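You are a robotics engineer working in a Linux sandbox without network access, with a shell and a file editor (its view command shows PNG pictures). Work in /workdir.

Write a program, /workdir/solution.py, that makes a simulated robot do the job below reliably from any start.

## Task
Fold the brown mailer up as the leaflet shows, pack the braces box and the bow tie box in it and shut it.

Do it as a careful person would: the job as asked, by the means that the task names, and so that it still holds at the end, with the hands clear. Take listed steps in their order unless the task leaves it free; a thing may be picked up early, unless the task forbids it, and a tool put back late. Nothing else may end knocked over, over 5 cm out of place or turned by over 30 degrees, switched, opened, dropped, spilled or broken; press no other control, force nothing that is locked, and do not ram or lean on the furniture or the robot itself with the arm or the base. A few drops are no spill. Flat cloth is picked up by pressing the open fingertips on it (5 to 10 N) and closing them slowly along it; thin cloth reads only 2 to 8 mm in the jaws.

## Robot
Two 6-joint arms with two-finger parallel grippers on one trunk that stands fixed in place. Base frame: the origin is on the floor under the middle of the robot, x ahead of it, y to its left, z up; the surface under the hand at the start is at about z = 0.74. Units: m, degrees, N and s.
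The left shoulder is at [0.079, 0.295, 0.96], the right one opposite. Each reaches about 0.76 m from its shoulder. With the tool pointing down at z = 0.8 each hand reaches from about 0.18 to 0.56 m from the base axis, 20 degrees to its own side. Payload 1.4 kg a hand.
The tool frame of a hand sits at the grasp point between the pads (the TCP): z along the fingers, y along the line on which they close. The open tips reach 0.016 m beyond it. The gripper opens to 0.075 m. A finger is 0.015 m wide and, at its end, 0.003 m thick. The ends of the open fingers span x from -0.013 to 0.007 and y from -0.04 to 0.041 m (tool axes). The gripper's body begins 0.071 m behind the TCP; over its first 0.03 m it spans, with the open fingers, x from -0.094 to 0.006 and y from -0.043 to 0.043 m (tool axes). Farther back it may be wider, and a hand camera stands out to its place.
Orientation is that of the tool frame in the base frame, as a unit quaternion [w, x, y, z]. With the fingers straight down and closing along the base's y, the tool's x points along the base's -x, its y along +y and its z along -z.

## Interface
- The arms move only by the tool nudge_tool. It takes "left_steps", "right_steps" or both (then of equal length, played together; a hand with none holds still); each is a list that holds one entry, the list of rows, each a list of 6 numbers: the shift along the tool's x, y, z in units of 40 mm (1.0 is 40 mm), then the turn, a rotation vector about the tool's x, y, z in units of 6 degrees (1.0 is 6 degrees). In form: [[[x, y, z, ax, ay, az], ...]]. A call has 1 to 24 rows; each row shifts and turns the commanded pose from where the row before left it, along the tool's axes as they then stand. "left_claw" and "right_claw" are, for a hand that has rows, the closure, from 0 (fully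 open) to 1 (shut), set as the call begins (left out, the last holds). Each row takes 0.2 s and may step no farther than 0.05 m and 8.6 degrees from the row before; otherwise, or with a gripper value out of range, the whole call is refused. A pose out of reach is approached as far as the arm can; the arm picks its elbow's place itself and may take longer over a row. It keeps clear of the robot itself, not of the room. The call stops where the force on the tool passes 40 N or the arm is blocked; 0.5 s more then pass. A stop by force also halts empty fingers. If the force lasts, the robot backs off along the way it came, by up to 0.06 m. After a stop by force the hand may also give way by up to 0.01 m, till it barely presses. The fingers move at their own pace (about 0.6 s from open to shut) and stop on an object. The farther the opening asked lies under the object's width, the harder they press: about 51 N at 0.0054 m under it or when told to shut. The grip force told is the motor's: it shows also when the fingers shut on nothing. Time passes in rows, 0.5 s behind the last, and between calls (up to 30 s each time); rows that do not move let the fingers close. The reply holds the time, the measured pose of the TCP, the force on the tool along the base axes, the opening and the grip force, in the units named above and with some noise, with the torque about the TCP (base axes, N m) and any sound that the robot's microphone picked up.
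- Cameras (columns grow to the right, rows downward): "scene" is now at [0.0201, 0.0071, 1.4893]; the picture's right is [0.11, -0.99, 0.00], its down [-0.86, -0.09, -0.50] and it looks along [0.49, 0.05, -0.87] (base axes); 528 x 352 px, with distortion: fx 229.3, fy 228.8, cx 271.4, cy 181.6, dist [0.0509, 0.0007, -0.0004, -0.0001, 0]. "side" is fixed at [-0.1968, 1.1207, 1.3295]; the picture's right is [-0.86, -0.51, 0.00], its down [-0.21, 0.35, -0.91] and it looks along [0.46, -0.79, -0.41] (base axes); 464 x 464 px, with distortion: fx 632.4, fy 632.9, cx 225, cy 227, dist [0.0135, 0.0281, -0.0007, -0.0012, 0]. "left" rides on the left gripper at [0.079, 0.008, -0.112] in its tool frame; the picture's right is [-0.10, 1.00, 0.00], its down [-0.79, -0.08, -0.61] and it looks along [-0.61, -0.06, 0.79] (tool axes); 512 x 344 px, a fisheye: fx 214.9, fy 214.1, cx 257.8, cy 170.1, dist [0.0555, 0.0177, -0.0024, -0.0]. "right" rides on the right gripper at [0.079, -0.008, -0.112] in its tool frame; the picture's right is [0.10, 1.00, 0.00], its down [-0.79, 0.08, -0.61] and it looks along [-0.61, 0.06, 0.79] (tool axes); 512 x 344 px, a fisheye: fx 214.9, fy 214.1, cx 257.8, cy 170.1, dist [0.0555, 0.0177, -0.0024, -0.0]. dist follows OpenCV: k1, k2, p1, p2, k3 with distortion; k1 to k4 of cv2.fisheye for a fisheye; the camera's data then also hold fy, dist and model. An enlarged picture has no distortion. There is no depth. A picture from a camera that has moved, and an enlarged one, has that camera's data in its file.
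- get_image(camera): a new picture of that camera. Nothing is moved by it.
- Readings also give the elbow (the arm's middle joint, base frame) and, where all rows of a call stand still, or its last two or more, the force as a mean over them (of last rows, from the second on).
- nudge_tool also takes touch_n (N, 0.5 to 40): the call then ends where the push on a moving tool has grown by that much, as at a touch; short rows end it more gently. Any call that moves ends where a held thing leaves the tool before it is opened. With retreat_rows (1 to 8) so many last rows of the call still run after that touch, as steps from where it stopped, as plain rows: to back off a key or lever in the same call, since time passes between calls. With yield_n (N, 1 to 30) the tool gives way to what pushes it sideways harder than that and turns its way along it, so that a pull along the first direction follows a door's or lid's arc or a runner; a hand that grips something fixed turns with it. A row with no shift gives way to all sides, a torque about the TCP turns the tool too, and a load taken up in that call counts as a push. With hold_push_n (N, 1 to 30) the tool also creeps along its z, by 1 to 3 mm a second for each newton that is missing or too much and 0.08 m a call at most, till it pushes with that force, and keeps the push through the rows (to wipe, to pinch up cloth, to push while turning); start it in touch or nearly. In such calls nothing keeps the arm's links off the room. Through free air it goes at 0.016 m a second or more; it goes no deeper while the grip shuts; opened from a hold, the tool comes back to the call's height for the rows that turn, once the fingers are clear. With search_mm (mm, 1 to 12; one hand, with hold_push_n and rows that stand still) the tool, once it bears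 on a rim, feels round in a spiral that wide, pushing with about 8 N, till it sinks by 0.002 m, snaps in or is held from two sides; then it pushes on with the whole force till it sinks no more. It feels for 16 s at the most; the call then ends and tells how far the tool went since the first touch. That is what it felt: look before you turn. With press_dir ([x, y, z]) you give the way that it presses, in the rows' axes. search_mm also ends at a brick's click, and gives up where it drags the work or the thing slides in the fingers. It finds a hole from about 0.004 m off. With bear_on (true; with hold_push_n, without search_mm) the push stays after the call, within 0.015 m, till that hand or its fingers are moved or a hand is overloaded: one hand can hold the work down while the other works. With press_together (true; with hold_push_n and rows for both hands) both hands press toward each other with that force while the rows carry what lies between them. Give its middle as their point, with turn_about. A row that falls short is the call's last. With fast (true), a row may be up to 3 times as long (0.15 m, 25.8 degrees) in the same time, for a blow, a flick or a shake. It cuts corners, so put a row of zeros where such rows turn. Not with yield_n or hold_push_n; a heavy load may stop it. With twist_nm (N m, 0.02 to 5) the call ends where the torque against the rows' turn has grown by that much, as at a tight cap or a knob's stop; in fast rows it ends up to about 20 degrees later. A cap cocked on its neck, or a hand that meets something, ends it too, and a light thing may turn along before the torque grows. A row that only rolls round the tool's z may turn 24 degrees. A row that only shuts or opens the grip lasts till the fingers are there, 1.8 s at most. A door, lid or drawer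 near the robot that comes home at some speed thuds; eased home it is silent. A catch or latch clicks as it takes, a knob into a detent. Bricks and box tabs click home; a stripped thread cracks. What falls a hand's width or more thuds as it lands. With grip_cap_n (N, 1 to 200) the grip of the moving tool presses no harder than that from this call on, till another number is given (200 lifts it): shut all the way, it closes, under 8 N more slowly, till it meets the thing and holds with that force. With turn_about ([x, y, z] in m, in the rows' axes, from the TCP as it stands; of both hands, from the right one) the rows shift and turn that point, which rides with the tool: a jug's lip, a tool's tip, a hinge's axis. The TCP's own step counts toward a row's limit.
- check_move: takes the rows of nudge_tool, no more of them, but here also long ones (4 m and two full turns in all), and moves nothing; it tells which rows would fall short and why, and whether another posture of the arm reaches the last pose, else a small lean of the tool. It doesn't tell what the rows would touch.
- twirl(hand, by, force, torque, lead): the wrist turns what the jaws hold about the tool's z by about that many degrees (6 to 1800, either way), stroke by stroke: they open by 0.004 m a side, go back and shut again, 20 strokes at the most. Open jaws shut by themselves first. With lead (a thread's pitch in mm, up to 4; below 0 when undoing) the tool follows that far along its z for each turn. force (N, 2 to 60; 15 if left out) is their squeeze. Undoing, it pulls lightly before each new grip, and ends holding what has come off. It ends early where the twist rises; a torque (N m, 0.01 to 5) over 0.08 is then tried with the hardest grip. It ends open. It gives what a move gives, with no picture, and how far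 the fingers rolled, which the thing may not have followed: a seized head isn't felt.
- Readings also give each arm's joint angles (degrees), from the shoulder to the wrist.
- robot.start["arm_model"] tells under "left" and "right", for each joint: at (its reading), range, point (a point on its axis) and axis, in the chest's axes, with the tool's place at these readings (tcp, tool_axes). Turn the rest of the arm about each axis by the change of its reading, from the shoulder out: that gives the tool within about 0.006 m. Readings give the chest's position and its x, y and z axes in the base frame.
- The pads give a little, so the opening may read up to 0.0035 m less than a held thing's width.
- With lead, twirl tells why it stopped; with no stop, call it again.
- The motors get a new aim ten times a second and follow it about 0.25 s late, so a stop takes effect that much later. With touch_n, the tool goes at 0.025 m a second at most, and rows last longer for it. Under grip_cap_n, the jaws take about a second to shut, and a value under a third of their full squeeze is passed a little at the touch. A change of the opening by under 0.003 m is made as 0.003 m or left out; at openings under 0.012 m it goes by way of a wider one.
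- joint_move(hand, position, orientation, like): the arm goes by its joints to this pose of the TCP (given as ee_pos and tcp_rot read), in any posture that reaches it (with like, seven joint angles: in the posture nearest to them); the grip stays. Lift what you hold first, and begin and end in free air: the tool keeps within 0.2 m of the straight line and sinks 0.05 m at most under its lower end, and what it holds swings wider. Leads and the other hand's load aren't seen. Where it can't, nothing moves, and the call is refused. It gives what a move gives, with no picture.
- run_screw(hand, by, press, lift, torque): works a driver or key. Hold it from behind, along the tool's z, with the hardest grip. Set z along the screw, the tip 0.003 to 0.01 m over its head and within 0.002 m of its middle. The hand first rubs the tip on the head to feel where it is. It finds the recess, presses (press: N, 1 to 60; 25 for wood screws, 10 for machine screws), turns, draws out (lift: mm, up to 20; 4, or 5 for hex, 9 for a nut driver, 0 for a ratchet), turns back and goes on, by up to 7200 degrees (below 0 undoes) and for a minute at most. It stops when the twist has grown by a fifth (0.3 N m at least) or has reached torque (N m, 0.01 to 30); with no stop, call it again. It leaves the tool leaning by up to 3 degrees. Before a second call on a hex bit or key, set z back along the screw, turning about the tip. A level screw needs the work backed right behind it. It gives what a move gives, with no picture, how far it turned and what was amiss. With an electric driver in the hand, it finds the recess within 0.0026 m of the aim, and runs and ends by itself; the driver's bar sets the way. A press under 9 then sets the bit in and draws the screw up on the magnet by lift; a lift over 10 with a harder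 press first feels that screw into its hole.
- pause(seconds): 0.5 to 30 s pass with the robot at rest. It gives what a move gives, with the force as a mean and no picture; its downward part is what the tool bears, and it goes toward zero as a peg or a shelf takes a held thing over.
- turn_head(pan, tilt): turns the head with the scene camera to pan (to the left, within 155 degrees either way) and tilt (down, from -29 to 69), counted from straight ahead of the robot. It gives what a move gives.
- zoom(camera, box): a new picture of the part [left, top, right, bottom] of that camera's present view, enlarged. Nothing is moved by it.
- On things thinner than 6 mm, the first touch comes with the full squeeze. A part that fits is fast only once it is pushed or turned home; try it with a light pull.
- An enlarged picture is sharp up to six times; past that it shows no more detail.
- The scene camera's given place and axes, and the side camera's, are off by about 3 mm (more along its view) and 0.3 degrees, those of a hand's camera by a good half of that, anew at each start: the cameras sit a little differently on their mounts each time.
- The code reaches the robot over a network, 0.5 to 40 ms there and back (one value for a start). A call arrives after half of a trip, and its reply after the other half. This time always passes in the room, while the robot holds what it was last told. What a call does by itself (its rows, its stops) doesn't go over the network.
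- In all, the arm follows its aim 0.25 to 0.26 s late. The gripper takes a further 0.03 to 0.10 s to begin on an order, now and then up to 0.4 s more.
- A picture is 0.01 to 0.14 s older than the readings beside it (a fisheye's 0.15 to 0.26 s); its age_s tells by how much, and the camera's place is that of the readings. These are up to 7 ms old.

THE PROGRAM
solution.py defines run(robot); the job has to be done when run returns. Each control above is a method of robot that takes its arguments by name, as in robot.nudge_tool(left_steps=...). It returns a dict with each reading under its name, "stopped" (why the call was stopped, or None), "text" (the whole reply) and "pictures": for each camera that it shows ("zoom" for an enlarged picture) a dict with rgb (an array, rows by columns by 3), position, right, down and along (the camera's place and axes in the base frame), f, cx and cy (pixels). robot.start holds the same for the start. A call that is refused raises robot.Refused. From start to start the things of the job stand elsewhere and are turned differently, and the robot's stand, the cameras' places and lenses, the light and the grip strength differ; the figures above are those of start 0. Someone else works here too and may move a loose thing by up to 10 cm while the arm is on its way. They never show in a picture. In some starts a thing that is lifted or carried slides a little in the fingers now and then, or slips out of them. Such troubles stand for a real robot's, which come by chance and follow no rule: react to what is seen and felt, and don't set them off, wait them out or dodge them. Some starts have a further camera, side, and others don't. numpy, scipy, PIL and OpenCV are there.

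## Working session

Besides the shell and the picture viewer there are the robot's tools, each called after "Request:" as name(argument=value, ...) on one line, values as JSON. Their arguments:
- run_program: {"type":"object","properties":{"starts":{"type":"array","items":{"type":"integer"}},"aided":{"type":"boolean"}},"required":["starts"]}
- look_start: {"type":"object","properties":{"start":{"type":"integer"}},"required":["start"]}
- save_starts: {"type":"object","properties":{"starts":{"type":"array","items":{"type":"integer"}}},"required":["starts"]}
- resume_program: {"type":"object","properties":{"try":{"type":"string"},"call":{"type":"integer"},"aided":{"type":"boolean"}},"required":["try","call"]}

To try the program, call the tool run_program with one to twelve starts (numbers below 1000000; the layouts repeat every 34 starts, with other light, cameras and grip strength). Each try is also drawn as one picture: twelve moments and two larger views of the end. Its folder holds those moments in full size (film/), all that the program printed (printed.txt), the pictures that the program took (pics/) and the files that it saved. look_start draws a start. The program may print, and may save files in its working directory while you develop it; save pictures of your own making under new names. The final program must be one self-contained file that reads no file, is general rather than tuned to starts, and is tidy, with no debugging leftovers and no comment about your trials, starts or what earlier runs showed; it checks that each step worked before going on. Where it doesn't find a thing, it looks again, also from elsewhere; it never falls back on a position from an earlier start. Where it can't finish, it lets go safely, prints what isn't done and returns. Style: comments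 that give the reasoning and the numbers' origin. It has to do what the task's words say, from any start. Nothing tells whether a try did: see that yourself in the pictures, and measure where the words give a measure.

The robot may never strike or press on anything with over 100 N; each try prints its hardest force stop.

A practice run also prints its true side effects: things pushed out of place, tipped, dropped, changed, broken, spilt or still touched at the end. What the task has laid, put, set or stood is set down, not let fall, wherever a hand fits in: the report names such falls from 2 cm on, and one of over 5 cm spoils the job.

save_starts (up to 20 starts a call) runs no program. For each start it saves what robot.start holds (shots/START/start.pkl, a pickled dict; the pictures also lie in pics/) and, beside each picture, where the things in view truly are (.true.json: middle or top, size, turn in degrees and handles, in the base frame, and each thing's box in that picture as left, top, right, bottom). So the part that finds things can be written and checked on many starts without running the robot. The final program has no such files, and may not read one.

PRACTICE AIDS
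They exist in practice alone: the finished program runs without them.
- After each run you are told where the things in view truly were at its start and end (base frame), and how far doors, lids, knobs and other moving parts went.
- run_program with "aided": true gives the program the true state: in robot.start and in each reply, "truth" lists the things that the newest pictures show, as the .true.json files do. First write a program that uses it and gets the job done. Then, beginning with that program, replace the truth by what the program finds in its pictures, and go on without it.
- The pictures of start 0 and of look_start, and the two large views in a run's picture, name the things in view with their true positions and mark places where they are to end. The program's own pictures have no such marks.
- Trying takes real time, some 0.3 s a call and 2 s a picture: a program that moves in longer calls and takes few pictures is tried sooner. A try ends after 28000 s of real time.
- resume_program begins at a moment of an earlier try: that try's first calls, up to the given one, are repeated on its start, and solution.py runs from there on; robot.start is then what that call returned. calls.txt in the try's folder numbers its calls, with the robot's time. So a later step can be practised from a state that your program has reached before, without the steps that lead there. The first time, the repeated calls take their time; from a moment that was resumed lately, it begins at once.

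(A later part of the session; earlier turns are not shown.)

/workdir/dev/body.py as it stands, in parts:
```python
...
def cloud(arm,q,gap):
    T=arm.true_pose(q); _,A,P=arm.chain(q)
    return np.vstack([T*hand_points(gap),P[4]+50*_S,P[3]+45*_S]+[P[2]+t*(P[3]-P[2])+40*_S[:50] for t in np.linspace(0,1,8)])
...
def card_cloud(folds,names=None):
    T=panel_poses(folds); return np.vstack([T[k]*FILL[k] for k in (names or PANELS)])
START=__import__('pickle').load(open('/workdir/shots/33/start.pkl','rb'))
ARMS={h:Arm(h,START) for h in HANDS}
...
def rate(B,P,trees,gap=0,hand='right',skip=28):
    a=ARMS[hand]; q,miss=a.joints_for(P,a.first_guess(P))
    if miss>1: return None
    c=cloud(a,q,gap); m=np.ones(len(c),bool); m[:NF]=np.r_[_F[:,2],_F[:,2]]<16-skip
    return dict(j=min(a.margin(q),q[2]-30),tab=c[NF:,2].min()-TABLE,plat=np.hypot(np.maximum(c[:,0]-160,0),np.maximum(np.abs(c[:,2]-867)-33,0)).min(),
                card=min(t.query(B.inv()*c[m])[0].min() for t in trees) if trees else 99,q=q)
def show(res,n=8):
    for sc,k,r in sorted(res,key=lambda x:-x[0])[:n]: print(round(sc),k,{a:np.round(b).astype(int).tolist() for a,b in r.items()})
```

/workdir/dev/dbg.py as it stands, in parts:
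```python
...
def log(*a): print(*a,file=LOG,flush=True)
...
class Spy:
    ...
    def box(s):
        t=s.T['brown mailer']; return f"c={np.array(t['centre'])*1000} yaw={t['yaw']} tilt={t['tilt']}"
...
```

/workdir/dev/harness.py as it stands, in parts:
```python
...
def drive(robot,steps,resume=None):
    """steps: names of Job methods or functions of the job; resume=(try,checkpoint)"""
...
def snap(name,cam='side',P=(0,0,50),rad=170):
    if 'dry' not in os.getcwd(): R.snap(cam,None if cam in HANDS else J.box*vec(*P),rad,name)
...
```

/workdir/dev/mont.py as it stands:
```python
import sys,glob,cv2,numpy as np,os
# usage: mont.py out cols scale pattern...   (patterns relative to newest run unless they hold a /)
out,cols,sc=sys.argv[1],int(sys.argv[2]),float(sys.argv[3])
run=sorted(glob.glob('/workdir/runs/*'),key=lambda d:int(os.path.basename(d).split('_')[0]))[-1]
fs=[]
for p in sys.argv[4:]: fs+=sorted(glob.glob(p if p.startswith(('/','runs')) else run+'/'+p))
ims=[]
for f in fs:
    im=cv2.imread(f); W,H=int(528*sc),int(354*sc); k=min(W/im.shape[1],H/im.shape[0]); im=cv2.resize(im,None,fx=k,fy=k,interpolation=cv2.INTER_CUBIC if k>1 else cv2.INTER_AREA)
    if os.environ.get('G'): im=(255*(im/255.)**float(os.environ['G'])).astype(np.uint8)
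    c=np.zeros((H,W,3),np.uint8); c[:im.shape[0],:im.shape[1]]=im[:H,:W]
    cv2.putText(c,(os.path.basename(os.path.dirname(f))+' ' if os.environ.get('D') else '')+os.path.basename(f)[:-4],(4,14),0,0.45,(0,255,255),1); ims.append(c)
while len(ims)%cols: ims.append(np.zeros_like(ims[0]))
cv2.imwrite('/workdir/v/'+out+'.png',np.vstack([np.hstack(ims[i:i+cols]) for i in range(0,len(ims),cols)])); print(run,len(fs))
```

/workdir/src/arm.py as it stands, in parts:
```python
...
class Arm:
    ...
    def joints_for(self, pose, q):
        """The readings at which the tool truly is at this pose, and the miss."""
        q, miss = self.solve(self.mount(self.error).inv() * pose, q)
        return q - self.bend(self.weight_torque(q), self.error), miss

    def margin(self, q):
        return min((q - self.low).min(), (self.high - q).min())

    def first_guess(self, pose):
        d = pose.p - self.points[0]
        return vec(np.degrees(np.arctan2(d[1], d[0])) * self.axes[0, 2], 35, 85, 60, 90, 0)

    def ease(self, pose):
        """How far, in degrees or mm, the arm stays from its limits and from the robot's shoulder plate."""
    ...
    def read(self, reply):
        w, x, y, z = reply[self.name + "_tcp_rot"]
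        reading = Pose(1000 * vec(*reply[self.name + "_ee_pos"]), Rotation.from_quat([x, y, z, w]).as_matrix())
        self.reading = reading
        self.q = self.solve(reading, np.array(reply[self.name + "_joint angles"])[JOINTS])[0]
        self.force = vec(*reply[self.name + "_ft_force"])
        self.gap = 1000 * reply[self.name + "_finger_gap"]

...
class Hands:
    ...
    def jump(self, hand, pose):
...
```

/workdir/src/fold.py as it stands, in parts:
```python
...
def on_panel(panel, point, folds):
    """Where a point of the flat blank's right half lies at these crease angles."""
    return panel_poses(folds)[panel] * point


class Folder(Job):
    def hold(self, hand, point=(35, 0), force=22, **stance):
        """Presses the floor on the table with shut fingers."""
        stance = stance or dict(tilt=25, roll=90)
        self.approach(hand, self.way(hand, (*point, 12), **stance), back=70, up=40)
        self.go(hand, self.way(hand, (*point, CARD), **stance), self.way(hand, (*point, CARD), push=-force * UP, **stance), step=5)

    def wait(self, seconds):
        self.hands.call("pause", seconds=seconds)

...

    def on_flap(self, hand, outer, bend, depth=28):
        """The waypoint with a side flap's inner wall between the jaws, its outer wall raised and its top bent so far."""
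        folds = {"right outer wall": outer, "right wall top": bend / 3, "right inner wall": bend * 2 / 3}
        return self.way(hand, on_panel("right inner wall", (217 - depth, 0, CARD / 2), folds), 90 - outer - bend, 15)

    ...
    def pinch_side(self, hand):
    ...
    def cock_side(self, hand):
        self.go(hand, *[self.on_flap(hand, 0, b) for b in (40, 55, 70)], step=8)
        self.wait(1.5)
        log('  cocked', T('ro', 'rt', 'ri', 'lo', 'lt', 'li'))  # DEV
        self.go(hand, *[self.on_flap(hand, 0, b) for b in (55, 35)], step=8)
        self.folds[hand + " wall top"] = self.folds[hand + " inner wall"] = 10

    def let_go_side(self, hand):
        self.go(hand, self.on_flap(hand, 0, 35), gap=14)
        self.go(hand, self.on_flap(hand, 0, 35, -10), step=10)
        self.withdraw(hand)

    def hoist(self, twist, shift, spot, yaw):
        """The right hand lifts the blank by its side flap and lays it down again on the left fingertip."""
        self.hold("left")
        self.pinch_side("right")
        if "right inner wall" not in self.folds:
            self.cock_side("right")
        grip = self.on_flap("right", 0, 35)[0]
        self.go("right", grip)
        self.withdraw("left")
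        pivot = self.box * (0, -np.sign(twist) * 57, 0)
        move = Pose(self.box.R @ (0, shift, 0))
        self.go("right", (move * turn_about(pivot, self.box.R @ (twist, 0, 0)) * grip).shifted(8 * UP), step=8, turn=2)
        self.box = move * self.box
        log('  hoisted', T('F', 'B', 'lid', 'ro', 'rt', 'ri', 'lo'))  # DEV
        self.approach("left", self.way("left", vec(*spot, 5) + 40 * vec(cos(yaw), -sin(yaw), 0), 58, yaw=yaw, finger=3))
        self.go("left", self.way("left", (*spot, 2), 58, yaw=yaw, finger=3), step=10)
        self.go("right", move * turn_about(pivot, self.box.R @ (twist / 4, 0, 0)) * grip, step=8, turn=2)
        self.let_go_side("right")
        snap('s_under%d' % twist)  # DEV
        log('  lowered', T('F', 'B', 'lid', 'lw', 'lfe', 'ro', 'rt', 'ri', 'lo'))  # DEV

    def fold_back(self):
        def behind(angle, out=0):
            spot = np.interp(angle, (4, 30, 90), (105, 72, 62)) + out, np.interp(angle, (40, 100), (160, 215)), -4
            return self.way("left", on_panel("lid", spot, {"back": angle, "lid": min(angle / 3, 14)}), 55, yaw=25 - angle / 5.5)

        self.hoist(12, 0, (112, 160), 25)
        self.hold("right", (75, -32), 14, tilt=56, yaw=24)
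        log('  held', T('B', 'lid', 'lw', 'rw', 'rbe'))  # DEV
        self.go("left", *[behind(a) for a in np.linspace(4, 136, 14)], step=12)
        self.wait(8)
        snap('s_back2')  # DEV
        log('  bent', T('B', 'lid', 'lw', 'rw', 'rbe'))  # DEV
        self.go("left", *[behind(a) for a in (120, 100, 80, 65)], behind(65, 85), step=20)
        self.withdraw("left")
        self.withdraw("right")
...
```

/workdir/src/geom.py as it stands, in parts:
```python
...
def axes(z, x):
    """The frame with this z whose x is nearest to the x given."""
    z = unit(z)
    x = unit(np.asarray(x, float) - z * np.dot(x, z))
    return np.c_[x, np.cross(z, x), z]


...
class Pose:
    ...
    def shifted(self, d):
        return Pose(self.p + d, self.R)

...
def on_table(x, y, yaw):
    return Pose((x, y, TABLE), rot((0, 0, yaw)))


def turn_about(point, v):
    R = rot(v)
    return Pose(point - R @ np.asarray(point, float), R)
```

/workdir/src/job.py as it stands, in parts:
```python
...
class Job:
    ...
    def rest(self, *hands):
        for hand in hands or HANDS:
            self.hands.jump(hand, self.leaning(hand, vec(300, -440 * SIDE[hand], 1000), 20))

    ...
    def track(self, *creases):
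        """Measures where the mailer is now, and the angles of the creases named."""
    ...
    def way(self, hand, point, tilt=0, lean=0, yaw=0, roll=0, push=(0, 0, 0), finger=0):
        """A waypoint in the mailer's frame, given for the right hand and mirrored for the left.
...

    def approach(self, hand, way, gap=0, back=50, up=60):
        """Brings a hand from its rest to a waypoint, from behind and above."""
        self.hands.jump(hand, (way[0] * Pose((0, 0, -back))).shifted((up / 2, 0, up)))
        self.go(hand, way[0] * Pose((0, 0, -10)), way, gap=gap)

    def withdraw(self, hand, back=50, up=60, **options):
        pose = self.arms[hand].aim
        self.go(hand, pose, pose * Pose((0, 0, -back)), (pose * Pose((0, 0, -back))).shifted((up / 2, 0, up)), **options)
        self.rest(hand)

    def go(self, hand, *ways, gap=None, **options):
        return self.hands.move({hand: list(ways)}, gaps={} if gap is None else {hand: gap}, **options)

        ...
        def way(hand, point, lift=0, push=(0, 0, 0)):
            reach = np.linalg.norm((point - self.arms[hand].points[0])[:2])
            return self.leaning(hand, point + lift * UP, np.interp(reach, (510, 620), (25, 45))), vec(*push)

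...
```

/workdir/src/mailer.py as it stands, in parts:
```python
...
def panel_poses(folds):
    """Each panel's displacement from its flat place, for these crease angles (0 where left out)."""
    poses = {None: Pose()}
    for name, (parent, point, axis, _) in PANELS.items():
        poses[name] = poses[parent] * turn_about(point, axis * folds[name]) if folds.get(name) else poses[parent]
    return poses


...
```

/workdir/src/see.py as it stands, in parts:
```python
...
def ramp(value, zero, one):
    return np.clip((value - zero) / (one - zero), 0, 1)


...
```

Request:
resume_program(try="042_start33", call=81, aided=true)

```text
start 33: the program ran to its end; ended at 224 s after 79 calls; force stops 0; side effects: none; picture: runs/047_start33/film.png
truly, at the start (base frame, m): brown mailer middle [0.35, -0.066, 0.741], turned -94.0 degrees; braces box middle [0.349, -0.449, 0.749], turned 81.0 degrees; brown mailer inside top [0.354, -0.066, 0.743], turned -94.0 degrees; bow tie box middle [0.418, 0.261, 0.749], turned -157.0 degrees; brown mailer right inner wall middle [0.336, -0.256, 0.741], turned to 0.0 degrees (shut 90.0, open 0.0); brown mailer left wall top middle [0.362, 0.092, 0.741], turned to 0.0 degrees (shut 90.0, open 0.0); brown mailer left outer wall middle [0.359, 0.058, 0.741], turned to -0.0 degrees (shut 90.0, open 0.0); brown mailer left front ear middle [0.273, 0.055, 0.741], turned to -0.0 degrees (shut 90.0, open 0.0); brown mailer right wall top middle [0.338, -0.223, 0.741], turned to 0.0 degrees (shut 90.0, open 0.0); brown mailer left inner wall middle [0.364, 0.125, 0.741], turned to 0.0 degrees (shut 90.0, open 0.0); brown mailer right outer wall middle [0.341, -0.189, 0.741], turned to -0.0 degrees (shut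 90.0, open 0.0); brown mailer right back ear middle [0.427, -0.187, 0.741], turned to 0.0 degrees (shut 90.0, open 0.0); brown mailer left back ear middle [0.444, 0.042, 0.741], turned to 0.0 degrees (shut 90.0, open 0.0); brown mailer right front ear middle [0.256, -0.174, 0.741], turned to -0.0 degrees (shut 90.0, open 0.0); brown mailer front wall middle [0.263, -0.059, 0.741], turned to -0.0 degrees (shut 90.0, open 0.0); brown mailer back wall middle [0.437, -0.072, 0.741], turned to -0.0 degrees (shut 90.0, open 0.0)
truly, at the end (base frame, m): brown mailer middle [0.427, -0.026, 0.742], turned -93.0 degrees; braces box middle [0.349, -0.449, 0.749], turned 81.0 degrees; brown mailer inside top [0.431, -0.027, 0.743], turned -93.0 degrees; bow tie box middle [0.419, 0.371, 0.749], turned -179.0 degrees; brown mailer right inner wall middle [0.416, -0.214, 0.756], turned to 26.3 degrees (shut 90.0, open 0.0); brown mailer right wall top middle [0.418, -0.184, 0.742], turned to 0.9 degrees (shut 90.0, open 0.0); brown mailer right front ear middle [0.336, -0.137, 0.75], turned to 1.1 degrees (shut 90.0, open 0.0); brown mailer left inner wall middle [0.437, 0.164, 0.742], turned to -0.1 degrees (shut 90.0, open 0.0); brown mailer right outer wall middle [0.42, -0.15, 0.742], turned to 0.5 degrees (shut 90.0, open 0.0); brown mailer left wall top middle [0.435, 0.131, 0.742], turned to -0.1 degrees (shut 90.0, open 0.0); brown mailer left front ear middle [0.353, 0.084, 0.768], turned to 48.5 degrees (shut 90.0, open 0.0)
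truly, parts that move: brown mailer right inner wall turns from 90 (shut) to 0 (open) degrees: 0 at the start, 0 to 54.4 on the way, 26.3 at the end; brown mailer left wall top turns from 90 (shut) to 0 (open) degrees: 0 at the start, -0.5 to 0 on the way, -0.1 at the end; brown mailer left outer wall turns from 90 (shut) to 0 (open) degrees: -0 at the start, -2.5 to 0.3 on the way, 0.1 at the end; brown mailer left front ear turns from 90 (shut) to 0 (open) degrees: -0 at the start, -0 to 64.8 on the way, 48.5 at the end; brown mailer right wall top turns from 90 (shut) to 0 (open) degrees: 0 at the start, -0.1 to 14.5 on the way, 0.9 at the end; brown mailer left inner wall turns from 90 (shut) to 0 (open) degrees: 0 at the start, -0.2 to 0 on the way, -0.1 at the end; brown mailer right outer wall turns from 90 (shut) to 0 (open) degrees: -0 at the start, -0 to 10.8 on the way, 0.5 at the end; brown mailer right back ear turns from 90 (shut) to 0 (open) degrees: 0 at the start, 0 to 1.4 on the way, 1.3 at the end
```

```bash
cd /workdir; dev/L; G=0.7 python3 dev/mont.py m 3 0.9 's_*.png'
```

```text
  lifted [215.7   0.   -2.3] [375,-1,0 y-89 t0] ro=6 rt=5 ri=5 lo=0 lt=-0 li=0
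  lifted [215.4   0.   -2.3] [375,-1,0 y-89 t0] ro=6 rt=5 ri=5 lo=0 lt=-0 li=0
  pinched 2.1 [376,-1,0 y-89 t0] ro=8 rt=13 ri=14 lo=0 lt=-0 li=0
  cocked [376,-1,0 y-89 t0] ro=1 rt=14 ri=54 lo=0 lt=-0 li=0
  hoisted [372,0,19 y-89 t10] F=2 B=-0 lid=0 ro=1 rt=3 ri=31 lo=0
  lowered [378,-4,9 y-89 t4] F=1 B=-0 lid=-0 lw=2 lfe=0 ro=1 rt=1 ri=27 lo=-0
  held [379,-5,2 y-90 t1] B=5 lid=1 lw=8 rw=0 rbe=1
  bent [387,-10,0 y-95 t0] B=-0 lid=1 lw=8 rw=0 rbe=1
  track [394.7 -13.  -95.4  82.6] [387,-10,1 y-95 t0] 
  set [387,-10,1 y-95 t0] B=-0 lid=0 lw=0 rw=0 rbe=1
== fold_back call 125 t 162
  pinched 2.1 [387,-9,0 y-95 t0] ro=6 rt=2 ri=28 lo=0 lt=-0 li=0
  hoisted [420,-12,23 y-95 t12] F=1 B=6 lid=5 ro=2 rt=3 ri=30 lo=-0
  lowered [422,-17,10 y-95 t4] F=1 B=1 lid=2 lw=0 lfe=3 ro=1 rt=1 ri=27 lo=-1
  held [424,-18,0 y-95 t0] F=2 lfe=21 rfe=1
  bent [427,-28,0 y-93 t0] F=16 lfe=48 rfe=1
  track [431.1 -29.4 -93.6  85.2  85. ] [427,-26,1 y-93 t0] 
  set [427,-26,1 y-93 t0] F=16 B=-0 lid=-0 lfe=48 rfe=1
== fold_front call 160 t 224
/workdir/runs/047_start33 5
```

View /workdir/v/m.png

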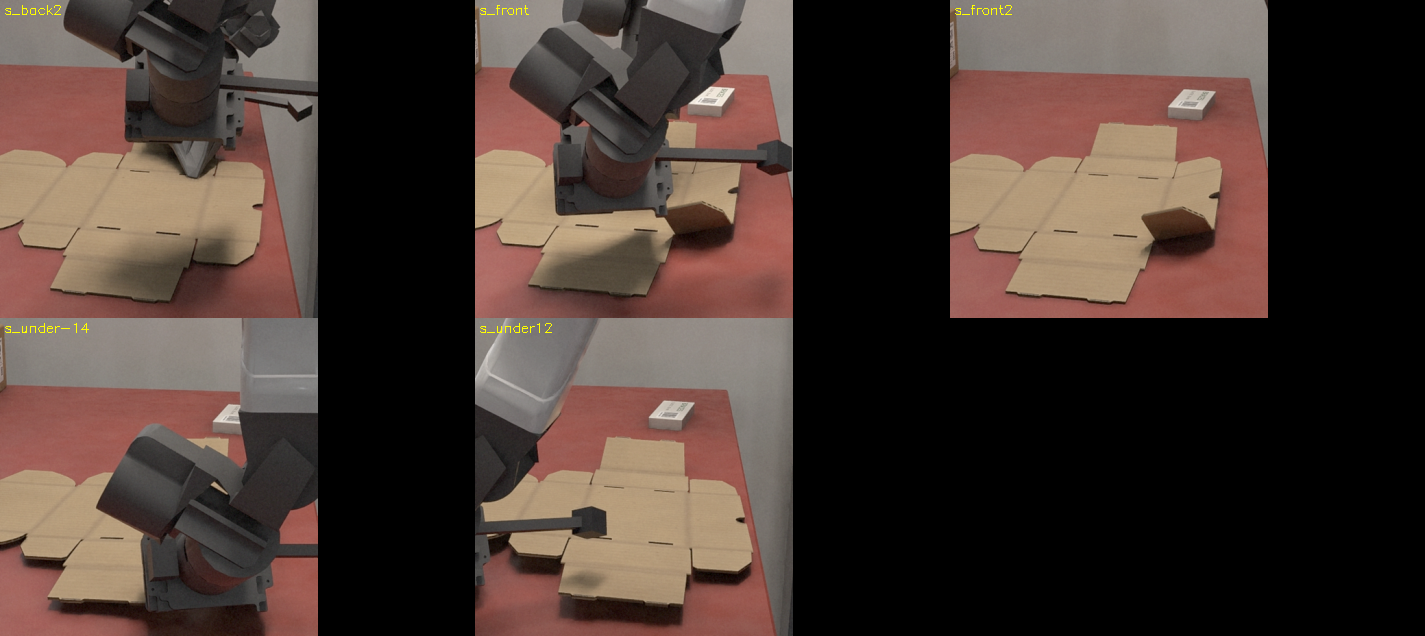

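```bash
cd /workdir; cat > dev/ev.py <<'EOF'
import sys,itertools; sys.path[:0]=['/workdir/src','/workdir/dev']
from body import *
from body import _F
from fold import *
class Fake: start=START
j=Folder(Fake())
def tree(folds,names=None): return cKDTree(card_cloud(folds,names))
def rt(hand,way,tr,gap=0,skip=28):
    P=way[0] if isinstance(way,tuple) else way
    return rate(j.box,P,[tr] if tr else [],gap,hand,skip)
def worst(rs):
    if any(r is None for r in rs): return None
    return {k:min(r[k] for r in rs) for k in ('j','tab','plat','card')}
def sc(r,card=1): return min(r['j']*2,r['tab'],r['plat'],r['card']*2*card)
def cl(hand,way,gap=0):
    a=ARMS[hand]; P=way[0] if isinstance(way,tuple) else way; return cloud(a,a.joints_for(P,a.first_guess(P))[0],gap)
def apart(a,b): return cKDTree(a).query(b)[0].min()
EOF
cat > /tmp/a.py <<'EOF'
from ev import *
for X in (330,350,375):
  j.box=on_table(X,0,-90); res=[]
  for tilt,yaw,roll in itertools.product((45,55,62),(15,25,35),(-30,0,30)):
    rs=[]
    for a in (8,20,35):
        f={'back':a,'lid':min(a/2,14)}
        rs.append(rt('left',j.way('left',on_panel('lid',(62,236,-12),f),tilt,yaw=yaw,roll=roll),tree(f)))
    r=worst(rs)
    if r: res.append((sc(r),(X,tilt,yaw,roll),r))
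  show(res,4)
for X in (400,430,460):
  j.box=on_table(X,0,-90); res=[]
  TR={a:tree({'front':a,'back':80}) for a in (25,45,70)}
  for tilt,yaw,roll,x in itertools.product((30,40,50,58),(30,45,60,75),(-75,-45,0,45,90,135,160),(40,70)):
    r=worst([rt('left',j.way('left',on_panel('front',(x,-104,-d),{'front':a}),tilt,yaw=yaw,roll=roll),TR[a]) for a,d in ((25,16),(45,10),(70,6))])
    if r: res.append((sc(r),(X,tilt,yaw,roll,x),r))
  show(res,5)
EOF
PYTHONPATH=dev python3 /tmp/a.py
```

```text
Traceback (most recent call last):
  File "/tmp/a.py", line 1, in <module>
    from ev import *
  File "/workdir/dev/ev.py", line 2, in <module>
    from body import *
  File "/workdir/dev/body.py", line 2, in <module>
    from see import *
  File "/workdir/src/see.py", line 1, in <module>
    from arm import *
  File "/workdir/src/arm.py", line 1, in <module>
    from geom import *
  File "/workdir/src/geom.py", line 2, in <module>
    import cv2
ModuleNotFoundError: No module named 'cv2'
```

```bash
cd /workdir; cp /tmp/a.py dev/a.py; python3 dev/a.py
```

```text
10 (330, 55, 15, 0) {'j': 36, 'tab': 36, 'plat': 188, 'card': 5}
10 (330, 45, 35, 0) {'j': 55, 'tab': 52, 'plat': 207, 'card': 5}
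9 (330, 45, 25, -30) {'j': 42, 'tab': 23, 'plat': 200, 'card': 4}
9 (330, 62, 15, 30) {'j': 34, 'tab': 18, 'plat': 193, 'card': 4}
10 (350, 55, 15, 0) {'j': 25, 'tab': 36, 'plat': 178, 'card': 5}
10 (350, 45, 35, 0) {'j': 47, 'tab': 52, 'plat': 200, 'card': 5}
9 (350, 45, 25, -30) {'j': 41, 'tab': 23, 'plat': 194, 'card': 4}
9 (350, 62, 15, 30) {'j': 33, 'tab': 18, 'plat': 184, 'card': 4}
10 (375, 55, 15, 0) {'j': 5, 'tab': 36, 'plat': 161, 'card': 5}
10 (375, 45, 35, 0) {'j': 36, 'tab': 52, 'plat': 192, 'card': 5}
9 (375, 45, 25, -30) {'j': 28, 'tab': 23, 'plat': 182, 'card': 4}
9 (375, 62, 15, 30) {'j': 17, 'tab': 18, 'plat': 170, 'card': 4}
14 (400, 30, 75, 160, 70) {'j': 38, 'tab': 60, 'plat': 17, 'card': 7}
14 (400, 30, 75, 160, 40) {'j': 45, 'tab': 60, 'plat': 17, 'card': 7}
12 (400, 30, 60, 160, 70) {'j': 31, 'tab': 60, 'plat': 15, 'card': 6}
12 (400, 30, 60, 160, 40) {'j': 38, 'tab': 60, 'plat': 15, 'card': 6}
10 (400, 30, 60, 135, 70) {'j': 34, 'tab': 64, 'plat': 33, 'card': 5}
19 (430, 40, 75, 135, 70) {'j': 34, 'tab': 42, 'plat': 28, 'card': 9}
19 (430, 40, 75, 135, 40) {'j': 41, 'tab': 42, 'plat': 28, 'card': 9}
16 (430, 30, 75, 135, 40) {'j': 49, 'tab': 64, 'plat': 35, 'card': 8}
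16 (430, 30, 75, 135, 70) {'j': 43, 'tab': 64, 'plat': 35, 'card': 8}
14 (430, 30, 75, 160, 70) {'j': 42, 'tab': 60, 'plat': 43, 'card': 7}
19 (460, 40, 75, 135, 70) {'j': 39, 'tab': 42, 'plat': 54, 'card': 9}
19 (460, 40, 75, 135, 40) {'j': 45, 'tab': 42, 'plat': 56, 'card': 9}
18 (460, 40, 75, 90, 70) {'j': 36, 'tab': 33, 'plat': 34, 'card': 9}
18 (460, 40, 75, 90, 40) {'j': 42, 'tab': 33, 'plat': 34, 'card': 9}
18 (460, 40, 75, 160, 70) {'j': 38, 'tab': 45, 'plat': 38, 'card': 9}
```

```bash
cd /workdir; cat > dev/a.py <<'EOF'
from ev import *
names=[k for k in PANELS if k not in('front','left front ear')]
TR=tree({'back':80},names)
def pinchF(a,lam,cam,x,r=42):
    T=panel_poses({'front':a})['front']
    back=vec(-sin(lam),-cos(lam),0); R=j.box.R@T.R@axes(-back,cam*np.cross(UP,back))
    return Pose(j.box*(T*vec(-x,-56.5-r,1.5))-R@TIP,R)
for X in (390,420,450):
  j.box=on_table(X,0,-90); res=[]
  for lam,cam,x in itertools.product((25,35,45,55,65),(1,-1),(45,70)):
    rs=[rt('left',pinchF(a,lam,cam,x),TR) for a in (45,70,100,120,136)]
    r=worst(rs)
    if r: res.append((sc(r),(X,lam,cam,x,[int(sc(q)) for q in rs]),r))
  show(res,5)
EOF
python3 dev/a.py
```

```text
0 (390, 25, 1, 70, [0, 1, 11, 9, 1]) {'j': 1, 'tab': 26, 'plat': 0, 'card': 1}
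0 (390, 35, -1, 45, [0, 61, 60, 4, 1]) {'j': 3, 'tab': 44, 'plat': 0, 'card': 1}
0 (390, 35, -1, 70, [0, 53, 76, 3, 2]) {'j': 2, 'tab': 44, 'plat': 0, 'card': 1}
0 (390, 45, -1, 45, [0, 47, 52, 5, 1]) {'j': 6, 'tab': 26, 'plat': 0, 'card': 1}
0 (390, 45, -1, 70, [0, 43, 52, 9, 2]) {'j': 1, 'tab': 26, 'plat': 0, 'card': 1}
0 (420, 35, 1, 70, [0, 14, 19, 26, 1]) {'j': 5, 'tab': 11, 'plat': 0, 'card': 1}
0 (420, 45, -1, 45, [0, 47, 52, 3, 1]) {'j': 4, 'tab': 26, 'plat': 0, 'card': 1}
0 (420, 45, -1, 70, [0, 47, 52, 8, 3]) {'j': 2, 'tab': 26, 'plat': 0, 'card': 2}
-2 (420, 55, -1, 45, [-2, 21, 26, 4, 2]) {'j': -1, 'tab': 7, 'plat': 0, 'card': 1}
-4 (420, 45, 1, 70, [-3, 19, 22, 11, -4]) {'j': 4, 'tab': -4, 'plat': 3, 'card': 2}
2 (450, 55, -1, 45, [4, 21, 26, 3, 2]) {'j': 7, 'tab': 7, 'plat': 5, 'card': 1}
1 (450, 55, -1, 70, [2, 21, 26, 12, 1]) {'j': 2, 'tab': 7, 'plat': 2, 'card': 1}
-4 (450, 45, 1, 70, [-3, 20, 24, 11, -4]) {'j': 5, 'tab': -4, 'plat': 33, 'card': 2}
-4 (450, 45, 1, 45, [-3, 12, 13, 11, -4]) {'j': 6, 'tab': -4, 'plat': 34, 'card': 1}
-9 (450, 35, 1, 70, [12, 18, 22, 29, -9]) {'j': -5, 'tab': 11, 'plat': 18, 'card': 1}
```

```bash
cd /workdir; cat > dev/a.py <<'EOF'
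from ev import *
def grip(bend,lean,y):
    folds={"right wall top":bend/3,"right inner wall":bend*2/3}
    return j.way('right',on_panel("right inner wall",(189,y,1.5),folds),90-bend,lean)[0]
for X in (350,375,420):
  j.box=on_table(X,0,-90)
  for nm,sg in (('B',(1,)),('F',(-1,)),('both',(1,-1))):
    res=[]
    for bend,lean,y in itertools.product((35,45,60,75),(-30,-15,0,15,30),(-25,0,25)):
        g=grip(bend,lean,y)
        r=worst([rt('right',turn_about(j.box*(0,s*56.5,1.5),j.box.R@(-s*a,0,0))*g,None) for s in sg for a in (0,30,50)])
        if r: res.append((sc(r),(X,nm,bend,lean,y),r))
    show(res,2)
EOF
python3 dev/a.py
```

```text
52 (350, 'B', 60, 30, 25) {'j': 26, 'tab': 64, 'plat': 55, 'card': 99}
44 (350, 'B', 45, 30, 25) {'j': 27, 'tab': 44, 'plat': 55, 'card': 99}
33 (350, 'F', 35, 0, 25) {'j': 17, 'tab': 33, 'plat': 42, 'card': 99}
30 (350, 'F', 45, -15, 25) {'j': 26, 'tab': 34, 'plat': 30, 'card': 99}
-15 (350, 'both', 35, 0, -25) {'j': -7, 'tab': -6, 'plat': 14, 'card': 99}
-16 (350, 'both', 75, 15, 0) {'j': -8, 'tab': 19, 'plat': 0, 'card': 99}
44 (375, 'B', 45, 30, 0) {'j': 27, 'tab': 44, 'plat': 55, 'card': 99}
44 (375, 'B', 45, 30, 25) {'j': 33, 'tab': 44, 'plat': 80, 'card': 99}
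34 (375, 'F', 45, -15, 0) {'j': 27, 'tab': 34, 'plat': 39, 'card': 99}
34 (375, 'F', 45, -15, 25) {'j': 25, 'tab': 34, 'plat': 55, 'card': 99}
-13 (375, 'both', 45, 15, 25) {'j': -7, 'tab': 13, 'plat': 0, 'card': 99}
-15 (375, 'both', 35, 15, 25) {'j': -8, 'tab': 1, 'plat': 1, 'card': 99}
44 (420, 'B', 45, 30, -25) {'j': 24, 'tab': 44, 'plat': 75, 'card': 99}
44 (420, 'B', 45, 30, 25) {'j': 22, 'tab': 44, 'plat': 125, 'card': 99}
47 (420, 'F', 60, -15, 0) {'j': 24, 'tab': 58, 'plat': 63, 'card': 99}
47 (420, 'F', 45, 0, 25) {'j': 26, 'tab': 47, 'plat': 85, 'card': 99}
-10 (420, 'both', 35, 15, 25) {'j': -5, 'tab': 1, 'plat': 45, 'card': 99}
-18 (420, 'both', 35, 15, 0) {'j': -6, 'tab': -18, 'plat': 28, 'card': 99}
```

```bash
cd /workdir; cat > dev/a.py <<'EOF'
from ev import *
def grip(bend,lean,y):
    folds={"right wall top":bend/3,"right inner wall":bend*2/3}
    return j.way('right',on_panel("right inner wall",(189,y,1.5),folds),90-bend,lean)[0]
for nm,s,L in (('B',1,(30,45)),('F',-1,(-30,-15))):
    res=[]
    for bend,lean,y in itertools.product((35,45,60),L,(-20,0,20)):
        rs=[]
        for X in (350,385):
            j.box=on_table(X,0,-90); g=grip(bend,lean,y)
            rs+=[rt('right',turn_about(j.box*(0,s*56.5,1.5),j.box.R@(-s*a,0,0))*g,None) for a in (0,35,68)]
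        r=worst(rs)
        if r: res.append((sc(r),(X,nm,bend,lean,y),r))
    show(res,3)
for X in (400,430):
  j.box=on_table(X,0,-90); res=[]
  A=((28,18),(50,8),(90,4),(137,4))
  TR={a:tree({'front':a,'back':80}) for a,_ in A}; HR=[]
  for x,tilt,yaw in ((20,30,0),(35,25,0),(20,40,0),(35,40,0)):
    w=j.way('right',(x,5,3),tilt,yaw=yaw,roll=90); print(x,tilt,{a:round(sc(rt('right',w,TR[a]))) for a in TR},round(rt('right',w,None)['tab']))
  hc=cl('right',j.way('right',(25,5,3),30,roll=90))
  for tilt,yaw,roll,x in itertools.product((30,40,50),(45,60,75),(0,135,160,175),(35,55,70)):
    ws=[j.way('left',on_panel('front',(x,-103,-d),{'front':a}),tilt,yaw=yaw,roll=roll) for a,d in A]
    r=worst([rt('left',w,TR[a]) for w,(a,d) in zip(ws,A)])
    if r and sc(r)>5: r['h']=min(apart(hc,cl('left',w)) for w in ws[2:]); res.append((min(sc(r),r['h']),(X,tilt,yaw,roll,x),r))
  show(res,6)
EOF
python3 dev/a.py
```

```text
22 (385, 'B', 35, 30, 0) {'j': 11, 'tab': 26, 'plat': 32, 'card': 99}
19 (385, 'B', 35, 30, 20) {'j': 11, 'tab': 19, 'plat': 51, 'card': 99}
16 (385, 'B', 60, 45, 20) {'j': 8, 'tab': 30, 'plat': 35, 'card': 99}
18 (385, 'F', 35, -15, 0) {'j': 9, 'tab': 18, 'plat': 32, 'card': 99}
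18 (385, 'F', 35, -15, 20) {'j': 12, 'tab': 18, 'plat': 29, 'card': 99}
7 (385, 'F', 45, -15, 20) {'j': 5, 'tab': 34, 'plat': 7, 'card': 99}
20 30 {28: 4, 50: 4, 90: 4, 137: 4} 56
35 25 {28: 4, 50: 4, 90: 4, 137: 4} 68
20 40 {28: 1, 50: 1, 90: 1, 137: 1} 30
35 40 {28: 8, 50: 8, 90: 8, 137: 4} 30
8 (400, 30, 60, 160, 70) {'j': 31, 'tab': 60, 'plat': 16, 'card': 4, 'h': 8}
8 (400, 40, 45, 135, 70) {'j': 20, 'tab': 43, 'plat': 12, 'card': 4, 'h': 21}
8 (400, 40, 45, 135, 55) {'j': 23, 'tab': 43, 'plat': 12, 'card': 4, 'h': 9}
7 (400, 30, 45, 160, 55) {'j': 30, 'tab': 60, 'plat': 13, 'card': 4, 'h': 17}
7 (400, 30, 45, 160, 70) {'j': 27, 'tab': 60, 'plat': 13, 'card': 4, 'h': 24}
7 (400, 30, 45, 160, 35) {'j': 34, 'tab': 60, 'plat': 13, 'card': 3, 'h': 8}
20 30 {28: 2, 50: 2, 90: 2, 137: 2} 56
35 25 {28: 3, 50: 3, 90: 3, 137: 3} 68
20 40 {28: 3, 50: 3, 90: 3, 137: 3} 30
35 40 {28: 7, 50: 7, 90: 7, 137: 4} 30
15 (430, 40, 60, 135, 70) {'j': 28, 'tab': 43, 'plat': 30, 'card': 8, 'h': 15}
13 (430, 40, 60, 160, 35) {'j': 34, 'tab': 46, 'plat': 13, 'card': 6, 'h': 16}
13 (430, 40, 60, 160, 70) {'j': 27, 'tab': 46, 'plat': 13, 'card': 6, 'h': 26}
13 (430, 40, 60, 160, 55) {'j': 30, 'tab': 46, 'plat': 13, 'card': 6, 'h': 22}
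10 (430, 30, 75, 0, 70) {'j': 5, 'tab': 60, 'plat': 49, 'card': 5, 'h': 48}
9 (430, 40, 75, 0, 70) {'j': 5, 'tab': 45, 'plat': 13, 'card': 6, 'h': 59}
```

```bash
cd /workdir; cat >> dev/ev.py <<'EOF'
W=dict(j=2,tab=1,plat=1,card=2,h=0.8)
def frame(ways,tr,gaps={},skip=28):
    """ways: hand -> way; margins of one moment"""
    out={}; C={}
    for h,w in ways.items():
        a=ARMS[h]; P=w[0] if isinstance(w,tuple) else w; q,miss=a.joints_for(P,a.first_guess(P))
        c=C[h]=cloud(a,q,gaps.get(h,0)); m=np.ones(len(c),bool); m[:NF]=np.r_[_F[:,2],_F[:,2]]<16-(skip[h] if isinstance(skip,dict) else skip)
        t=tr[h] if isinstance(tr,dict) else tr
        out[h[0]+'j']=min(a.margin(q),q[2]-30)-miss; out[h[0]+'tab']=c[NF:,2].min()-TABLE
        out[h[0]+'plat']=np.hypot(np.maximum(c[:,0]-160,0),np.maximum(np.abs(c[:,2]-867)-33,0)).min()
        if t: out[h[0]+'card']=t.query(j.box.inv()*c[m],distance_upper_bound=40)[0].clip(0,40).min()
    if len(C)==2: out['_h']=cKDTree(C['left']).query(C['right'],distance_upper_bound=70)[0].clip(0,70).min()
    return out
def total(fr):
    v=np.array([x*W[k[1:]] for f in fr for k,x in f.items()]); return -6*np.log(np.exp(-(v-v.min())/6).sum())+v.min()
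def report(fr): return {k:[int(f[k]) for f in fr if k in f] for k in dict.fromkeys(k for f in fr for k in f) if min(f[k] for f in fr if k in f)*W[k[1:]]<40}
def optimise(f,start,bounds,secs=40,seed=0):
    import time; t=time.time(); rng=np.random.default_rng(seed); lo,hi=np.array(bounds,float).T; x=np.array(start,float); s=total(f(*x)); n=0
    while time.time()-t<secs:
        k=0.35*(1-(time.time()-t)/secs)+0.03; y=np.clip(x+k*(hi-lo)*rng.normal(size=len(x))*(rng.random(len(x))<0.35),lo,hi).round(); v=total(f(*y)); n+=1
        if v>s: x,s=y,v
    print(round(s,1),n,x.astype(int).tolist(),report(f(*x))); return x
EOF
cat > dev/a.py <<'EOF'
from ev import *
X=int(sys.argv[1]); j.box=on_table(X,0,-90)
A=((28,17,0),(60,7,.35),(100,4,.75),(137,4,1))
TR={a:tree({'front':a,'back':80}) for a,_,_ in A}
def f(hx,hy,ht,hyaw,hroll,x,t0,y0,r0,t1,y1,r1):
    hw=j.way('right',(hx,hy,3),ht,yaw=hyaw,roll=hroll)
    return [frame({'right':hw,'left':j.way('left',on_panel('front',(x,-103,-d),{'front':a}),t0+(t1-t0)*t,yaw=y0+(y1-y0)*t,roll=r0+(r1-r0)*t)},TR[a]) for a,d,t in A]
B=[(10,45),(-5,10),(10,55),(-10,50),(-60,150),(30,70),(25,55),(30,90),(-60,170),(20,60),(0,80),(-60,170)]
optimise(f,(35,0,30,20,90,55,35,75,15,55,25,0),B,60)
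optimise(f,(35,0,30,20,45,55,40,60,150,50,40,130),B,60)
EOF
OMP_NUM_THREADS=1 python3 dev/a.py 400 > /tmp/o1 & OMP_NUM_THREADS=1 python3 dev/a.py 430; wait; cat /tmp/o1
```

```text
9.2 1947 [20, 10, 17, 11, 108, 70, 40, 79, 135, 60, 45, 28] {'rcard': [13, 13, 13, 6], 'lplat': [29, 29, 45, 69], 'lcard': [9, 16, 18, 18], '_h': [43, 41, 46, 55]}
3.5 2519 [45, -5, 26, 44, 45, 69, 41, 79, 130, 50, 55, 143] {'rcard': [11, 11, 11, 2], 'ltab': [38, 63, 69, 55], 'lplat': [29, 45, 62, 58], 'lcard': [9, 16, 22, 28], '_h': [45, 59, 70, 70]}
2.5 1812 [17, 4, 27, 17, 89, 70, 25, 88, 23, 30, 52, -8] {'rcard': [16, 16, 16, 3], 'lj': [8, 15, 24, 29], 'lplat': [15, 29, 61, 88], 'lcard': [6, 12, 15, 20], '_h': [70, 70, 50, 37]}
3.3 2390 [45, -3, 39, -8, 113, 70, 27, 90, 168, 47, 53, 132] {'rtab': [32, 32, 32, 32], 'rcard': [14, 14, 11, 2], 'lplat': [29, 41, 60, 60], 'lcard': [6, 14, 22, 27], '_h': [39, 55, 66, 65]}
```

```bash
cd /workdir; cat > dev/a.py <<'EOF'
from ev import *
X=int(sys.argv[1]); j.box=on_table(X,0,-90)
A=((32,2,0),(60,12,.3),(100,14,.65),(135,12,1))
TR={a:tree({'front':28,'back':a,'lid':l,'right inner wall':27}) for a,l,_ in A}
def f(hx,hy,ht,hyaw,hroll,x,s0,s1,t0,y0,r0,t1,y1,r1):
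    hw=j.way('right',(hx,hy,3),ht,yaw=hyaw,roll=hroll)
    return [frame({'right':hw,'left':j.way('left',on_panel('lid',(x,s0+(s1-s0)*t,-4),{'back':a,'lid':l}),t0+(t1-t0)*t,yaw=y0+(y1-y0)*t,roll=r0+(r1-r0)*t)},TR[a]) for a,l,t in A]
B=[(55,76),(-26,10),(35,64),(-20,50),(-60,170),(45,62),(205,232),(170,225),(35,70),(-10,45),(-60,170),(20,70),(-20,60),(-60,170)]
optimise(f,(75,-26,56,24,0,60,225,215,55,20,0,55,0,0),B,70)
optimise(f,(75,-10,58,0,150,60,225,215,55,20,0,55,0,0),B,70)
EOF
OMP_NUM_THREADS=1 python3 dev/a.py 355 > /tmp/o1 & OMP_NUM_THREADS=1 python3 dev/a.py 385; wait; cat /tmp/o1
```

```text
2.1 2898 [71, -26, 51, 38, 14, 62, 231, 225, 59, 45, 170, 69, -20, -5] {'rtab': [24, 24, 24, 24], 'rcard': [12, 12, 10, 2], 'lj': [26, 47, 26, 18], 'lcard': [11, 9, 11, 13]}
2.6 2789 [56, -26, 35, 39, 170, 62, 231, 225, 63, 45, 24, 67, -20, -30] {'rcard': [17, 17, 17, 1], 'lcard': [11, 10, 11, 14]}
2.9 2929 [71, -11, 43, 49, 0, 62, 232, 225, 67, 4, -35, 66, -20, 77] {'rtab': [37, 37, 37, 37], 'rplat': [31, 31, 31, 31], 'rcard': [13, 13, 13, 2], 'lcard': [10, 9, 14, 16]}
3.6 2768 [75, -20, 35, 34, 148, 62, 230, 225, 57, 45, 170, 69, -20, -2] {'rcard': [20, 20, 15, 2], 'lj': [26, 49, 28, 18], 'lcard': [11, 8, 11, 13]}
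```

```bash
cd /workdir; cat > dev/a.py <<'EOF'
from ev import *
j.box=on_table(370,0,-90); rng=np.random.default_rng(int(sys.argv[1]))
TR=cKDTree(np.vstack([card_cloud({'front':28,'back':a,'lid':l,'right inner wall':27}) for a,l in ((105,10),(120,10),(128,10),(135,10))]))
def f(hx,hy,ht,hyaw,hroll): return [frame({'right':j.way('right',(hx,hy,3),ht,yaw=hyaw,roll=hroll)},TR,skip=22)]
B=[(55,80),(-35,15),(45,70),(-25,55),(-75,170)]; lo,hi=np.array(B).T
P=[(total(f(*x)),x) for x in rng.uniform(lo,hi,(7000,5)).round()]
for s,x in sorted(P,key=lambda p:-p[0])[:4]: optimise(f,x,B,5)
EOF
OMP_NUM_THREADS=1 python3 dev/a.py 355 > /tmp/o1 & OMP_NUM_THREADS=1 python3 dev/a.py 385; wait; cat /tmp/o1
```

```text
4.9 1372 [80, -33, 53, 26, 6] {'rtab': [20], 'rplat': [34], 'rcard': [2]}
3.8 1358 [64, -28, 49, 18, -5] {'rtab': [21], 'rcard': [2]}
4.7 1389 [80, -35, 45, 46, 1] {'rj': [19], 'rtab': [34], 'rplat': [19], 'rcard': [2]}
3.8 1323 [77, -29, 45, 30, -7] {'rtab': [26], 'rplat': [38], 'rcard': [1]}
3.9 1304 [70, -23, 47, 36, -5] {'rtab': [24], 'rplat': [37], 'rcard': [2]}
4.6 1354 [78, -27, 53, 42, 10] {'rj': [19], 'rtab': [20], 'rplat': [25], 'rcard': [2]}
4.8 1367 [80, -32, 58, 32, 12] {'rtab': [12], 'rplat': [27], 'rcard': [3]}
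3.9 1281 [74, -25, 50, 22, 148] {'rj': [19], 'rtab': [25], 'rplat': [23], 'rcard': [2]}
```

```bash
cd /workdir; cat > dev/a.py <<'EOF'
from ev import *
X=int(sys.argv[1]); j.box=on_table(X,0,-90)
A=((32,2,232,0),(55,12,218,.33),(80,14,198,.66),(108,12,183,1),(136,10,170,1))
TR={a:tree({'front':28,'back':a,'lid':l,'right inner wall':27}) for a,l,_,_ in A}
def f(hx,ht,hyaw,x,t0,y0,r0,t1,y1,r1):
    hw=j.way('right',(hx,-5,3),ht,yaw=hyaw,roll=90)
    return [frame({'right':hw,'left':j.way('left',on_panel('lid',(x,s,-5),{'back':a,'lid':l}),t0+(t1-t0)*t,yaw=y0+(y1-y0)*t,roll=r0+(r1-r0)*t)},TR[a],{'right':70}) for a,l,s,t in A]
B=[(135,148),(20,50),(-10,10),(45,62),(35,75),(-20,45),(-60,170),(20,75),(-30,60),(-60,170)]
optimise(f,(146,40,0,60,60,15,0,55,-10,0),B,50)
EOF
OMP_NUM_THREADS=1 python3 dev/a.py 355 > /tmp/o1 & OMP_NUM_THREADS=1 python3 dev/a.py 385; wait; cat /tmp/o1
```

```text
2.7 1776 [148, 44, -2, 62, 68, 11, -27, 39, -30, 3] {'rtab': [19, 19, 19, 19, 19], 'rcard': [10, 10, 9, 7, 10], 'lj': [25, 17, 15, 15, 31], 'lcard': [9, 6, 8, 21, 25]}
2.9 1753 [148, 44, -2, 62, 63, 7, -29, 53, -30, 4] {'rtab': [19, 19, 19, 19, 19], 'rcard': [10, 10, 9, 7, 10], 'lj': [27, 27, 19, 15, 31], 'lcard': [10, 6, 9, 20, 21]}
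```

```bash
cd /workdir; python3 - <<'EOF'
s=open('src/fold.py').read()
a=s.index('    def hold(');b=s.index('    def wait')
s=s[:a]+'''    def hold(self, hand, point=(25, 5), force=22, tilt=20, yaw=10, gap=0):
        """Presses the card on the table with the finger ends."""
        def way(z, force=0):
            return self.way(hand, (*point, z), tilt, yaw=yaw, roll=90 + yaw, push=-force * UP)

        self.approach(hand, way(15), gap, back=70, up=40)
        self.go(hand, way(CARD), way(CARD - 2, force), step=5)

'''+s[b:]
s=s.replace("def on_flap(self, hand, outer, bend, depth=28):","def on_flap(self, hand, outer, bend, depth=28, lean=15, y=0):").replace("(217 - depth, 0, CARD / 2), folds), 90 - outer - bend, 15)","(217 - depth, y, CARD / 2), folds), 90 - outer - bend, lean)")
a=s.index('    def let_go_side')
s=s[:a]+'''    def let_go_side(self, hand):
        self.go(hand, self.arms[hand].aim, gap=20)
        self.withdraw(hand)

    def start_wall(self, wall):
        """The left hand keeps the wall on the table while the right tips the floor up by its side flap."""
        s = 1 if wall == "back" else -1
        grip = self.on_flap("right", 0, 38, lean=8 + 22 * s, y=10)[0]

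        def tipped(*angles):
            return [turn_about(self.box * (0, s * 56.5, CARD / 2), self.box.R @ (-s * a, 0, 0)) * grip for a in angles]

        self.go("right", grip, gap=14)
        self.withdraw("left")
        self.hold("left", (-10, s * 76))
        self.go("right", grip, gap=0)
        self.go("right", *tipped(*range(8, 65, 8)), step=10)
        self.wait(4)
        snap('s_tip_' + wall)  # DEV
        log('  tipped', T('F', 'B', 'lid', 'ro', 'rt', 'ri'))  # DEV
        self.go("right", *tipped(50, 38, 26), step=15)
        self.withdraw("left")
        self.go("right", *tipped(12, 0), step=10)
        self.folds[wall] = 28
        log('  set', T('F', 'B', 'lid', 'ro', 'rt', 'ri'))  # DEV

    def start_walls(self):
        self.hold("left")
        self.pinch_side("right")
        self.cock_side("right")
        self.start_wall("front")
        self.start_wall("back")
        self.let_go_side("right")
        self.track("front", "back")

    def carry_blank(self, goal):
        self.pinch_side("right")
        grip = self.on_flap("right", 0, 35)[0]
        end = goal * self.box.inv() * grip
        self.go("right", grip.shifted(4 * UP), end.shifted(4 * UP), end, step=10, turn=2)
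        self.box = goal
        self.let_go_side("right")
        self.track()

    def fold_back(self):
        def behind(angle, force=0, out=0):
            t, folds = ramp(angle, 32, 136), {"back": angle, "lid": 12 * ramp(angle, 30, 55) * (force > 0)}
            push = rot((angle + 20, 0, 0)) @ (force * UP)
            return self.way("left", on_panel("lid", (62 + out, 232 - 62 * t, -4), folds), 65 - 17 * t, yaw=10 - 35 * t, roll=20 * t - 20, push=push)

        start = self.folds["back"] - 8
        self.hold("right", (148, -5), 24, 42, 0, 70)
        self.approach("left", behind(start, out=45))
        self.go("left", behind(start), *[behind(a, 2 + 2 * ramp(a, 100, 137)) for a in np.linspace(start + 8, 137, 12)], step=12)
        self.wait(8)
        snap('s_back2')  # DEV
        log('  bent', T('B', 'lid', 'lw', 'rw', 'rbe', 'ro'))  # DEV
        self.go("left", *[behind(a) for a in (120, 100, 80, 65)], behind(65, out=85), step=20)
        self.withdraw("left")
        self.withdraw("right")
        self.folds["back"] = 80
        self.track("back")
        log('  set', T('F', 'B', 'lid', 'lw', 'rw', 'rbe'))  # DEV

    def fold_front(self):
        def behind(angle, force=0, radius=46):
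            t = ramp(angle, 30, 137)
            spot = on_panel("front", (68, -56.5 - radius, -3), {"front": angle})
            return self.way("left", spot, 40 + 18 * t, yaw=78 - 33 * t, roll=135 - 107 * t, push=rot((-angle - 15, 0, 0)) @ (force * UP))

        self.hold("right")
        self.approach("left", behind(8, radius=70))
        self.go("left", behind(8, radius=50), *[behind(a, 5 * ramp(a, 10, 40) + 2 * ramp(a, 100, 137)) for a in np.linspace(15, 137, 12)], step=6)
        self.wait(8)
        snap('s_front')  # DEV
        log('  bent', T('F', 'lfe', 'rfe'))  # DEV
        self.go("left", *[behind(a) for a in (120, 100, 80, 65)], step=15)
        self.withdraw("left")
        self.withdraw("right")
        self.folds["front"] = 80
        self.track("front", "back")
        snap('s_front2')  # DEV
        log('  set', T('F', 'B', 'lid', 'lfe', 'rfe'))  # DEV
'''
s=s.replace('''        self.go("right", grip, gap=14)
        self.withdraw("left")
''','''        self.go("right", grip, gap=14)
        if wall == "front":
            self.withdraw("left")
''')
s=s.replace('''self.folds[hand + " wall top"] = self.folds[hand + " inner wall"] = 10''','''self.folds[hand + " inner wall"] = 27''')
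open('src/fold.py','w').write(s)
EOF
cat > solution.py <<'EOF'
import sys; sys.path.insert(0,'/workdir/dev')
from harness import *
def carry(j): j.carry_blank(on_table(430,0,-90))
def run(robot): drive(robot,['start_walls','fold_back',carry,'fold_front'],('042_start33','place_blank'))
EOF
python3 dev/dry.py 33
```

```text
STOPPED fold_back the left hand cannot reach there [-3. 77. 35. 52. 24. 37.] 18.7 ['fold_back:119', 'approach:132', 'go:140']
dry ok
```

```bash
cd /workdir; python3 - <<'EOF'
s=open('src/job.py').read()
a=s.index('    def approach');b=s.index('    def go(')
s=s[:a]+'''    def staging(self, hand, pose, back, up):
        """A pose in free air behind and above this one, moved ahead or back to where the arm is most at ease."""
        poses = [(pose * Pose((0, 0, -back))).shifted((ahead, 0, up)) for ahead in (0, up / 2, -up / 2)]
        return max(poses, key=lambda p: min(self.arms[hand].ease(p), 20))

    def approach(self, hand, way, gap=0, back=50, up=60):
        """Brings a hand from its rest to a waypoint, from behind and above."""
        self.hands.jump(hand, self.staging(hand, way[0], back, up))
        self.go(hand, way[0] * Pose((0, 0, -10)), way, gap=gap)

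    def withdraw(self, hand, back=50, up=60, **options):
        pose = self.arms[hand].aim
        self.go(hand, pose, pose * Pose((0, 0, -back)), self.staging(hand, pose, back, up), **options)
        self.rest(hand)

'''+s[b:]
open('src/job.py','w').write(s)
EOF
python3 dev/dry.py 33
```

```text
run:4/fold_back:119/approach:137/go:145 {'ljoint': -5}
run:4/fold_back:120/go:145 {'ljoint': -2}
STOPPED fold_back the left hand cannot reach there [-6. 68. 34. 91. 28. -2.] 0.0 ['fold_back:125', 'withdraw:141', 'go:145']
dry ok
```

```bash
cd /workdir; sed -i 's/65 - 17 \* t, yaw=10 - 35 \* t, roll/62 - 14 * t - out \/ 8, yaw=14 - 39 * t + out \/ 5, roll/' src/fold.py; python3 dev/dry.py 33;  sed -i "s/\['start_walls'/['calibrate','start_walls'/" solution.py;  X=350 python3 dev/dry.py 33; sed -i "s/\['calibrate',/[/" solution.py
```

```text
run:4/fold_front:138/approach:137/go:145 {'lplat': 0}
run:4/fold_front:139/go:145 {'lplat': 14}
run:4/fold_front:144/withdraw:141/go:145 {'lplat': 2}
dry ok
run:4/fold_front:138/approach:137/go:145 {'lplat': 0}
run:4/fold_front:139/go:145 {'lplat': 14}
run:4/fold_front:144/withdraw:141/go:145 {'lplat': 2}
dry ok
```

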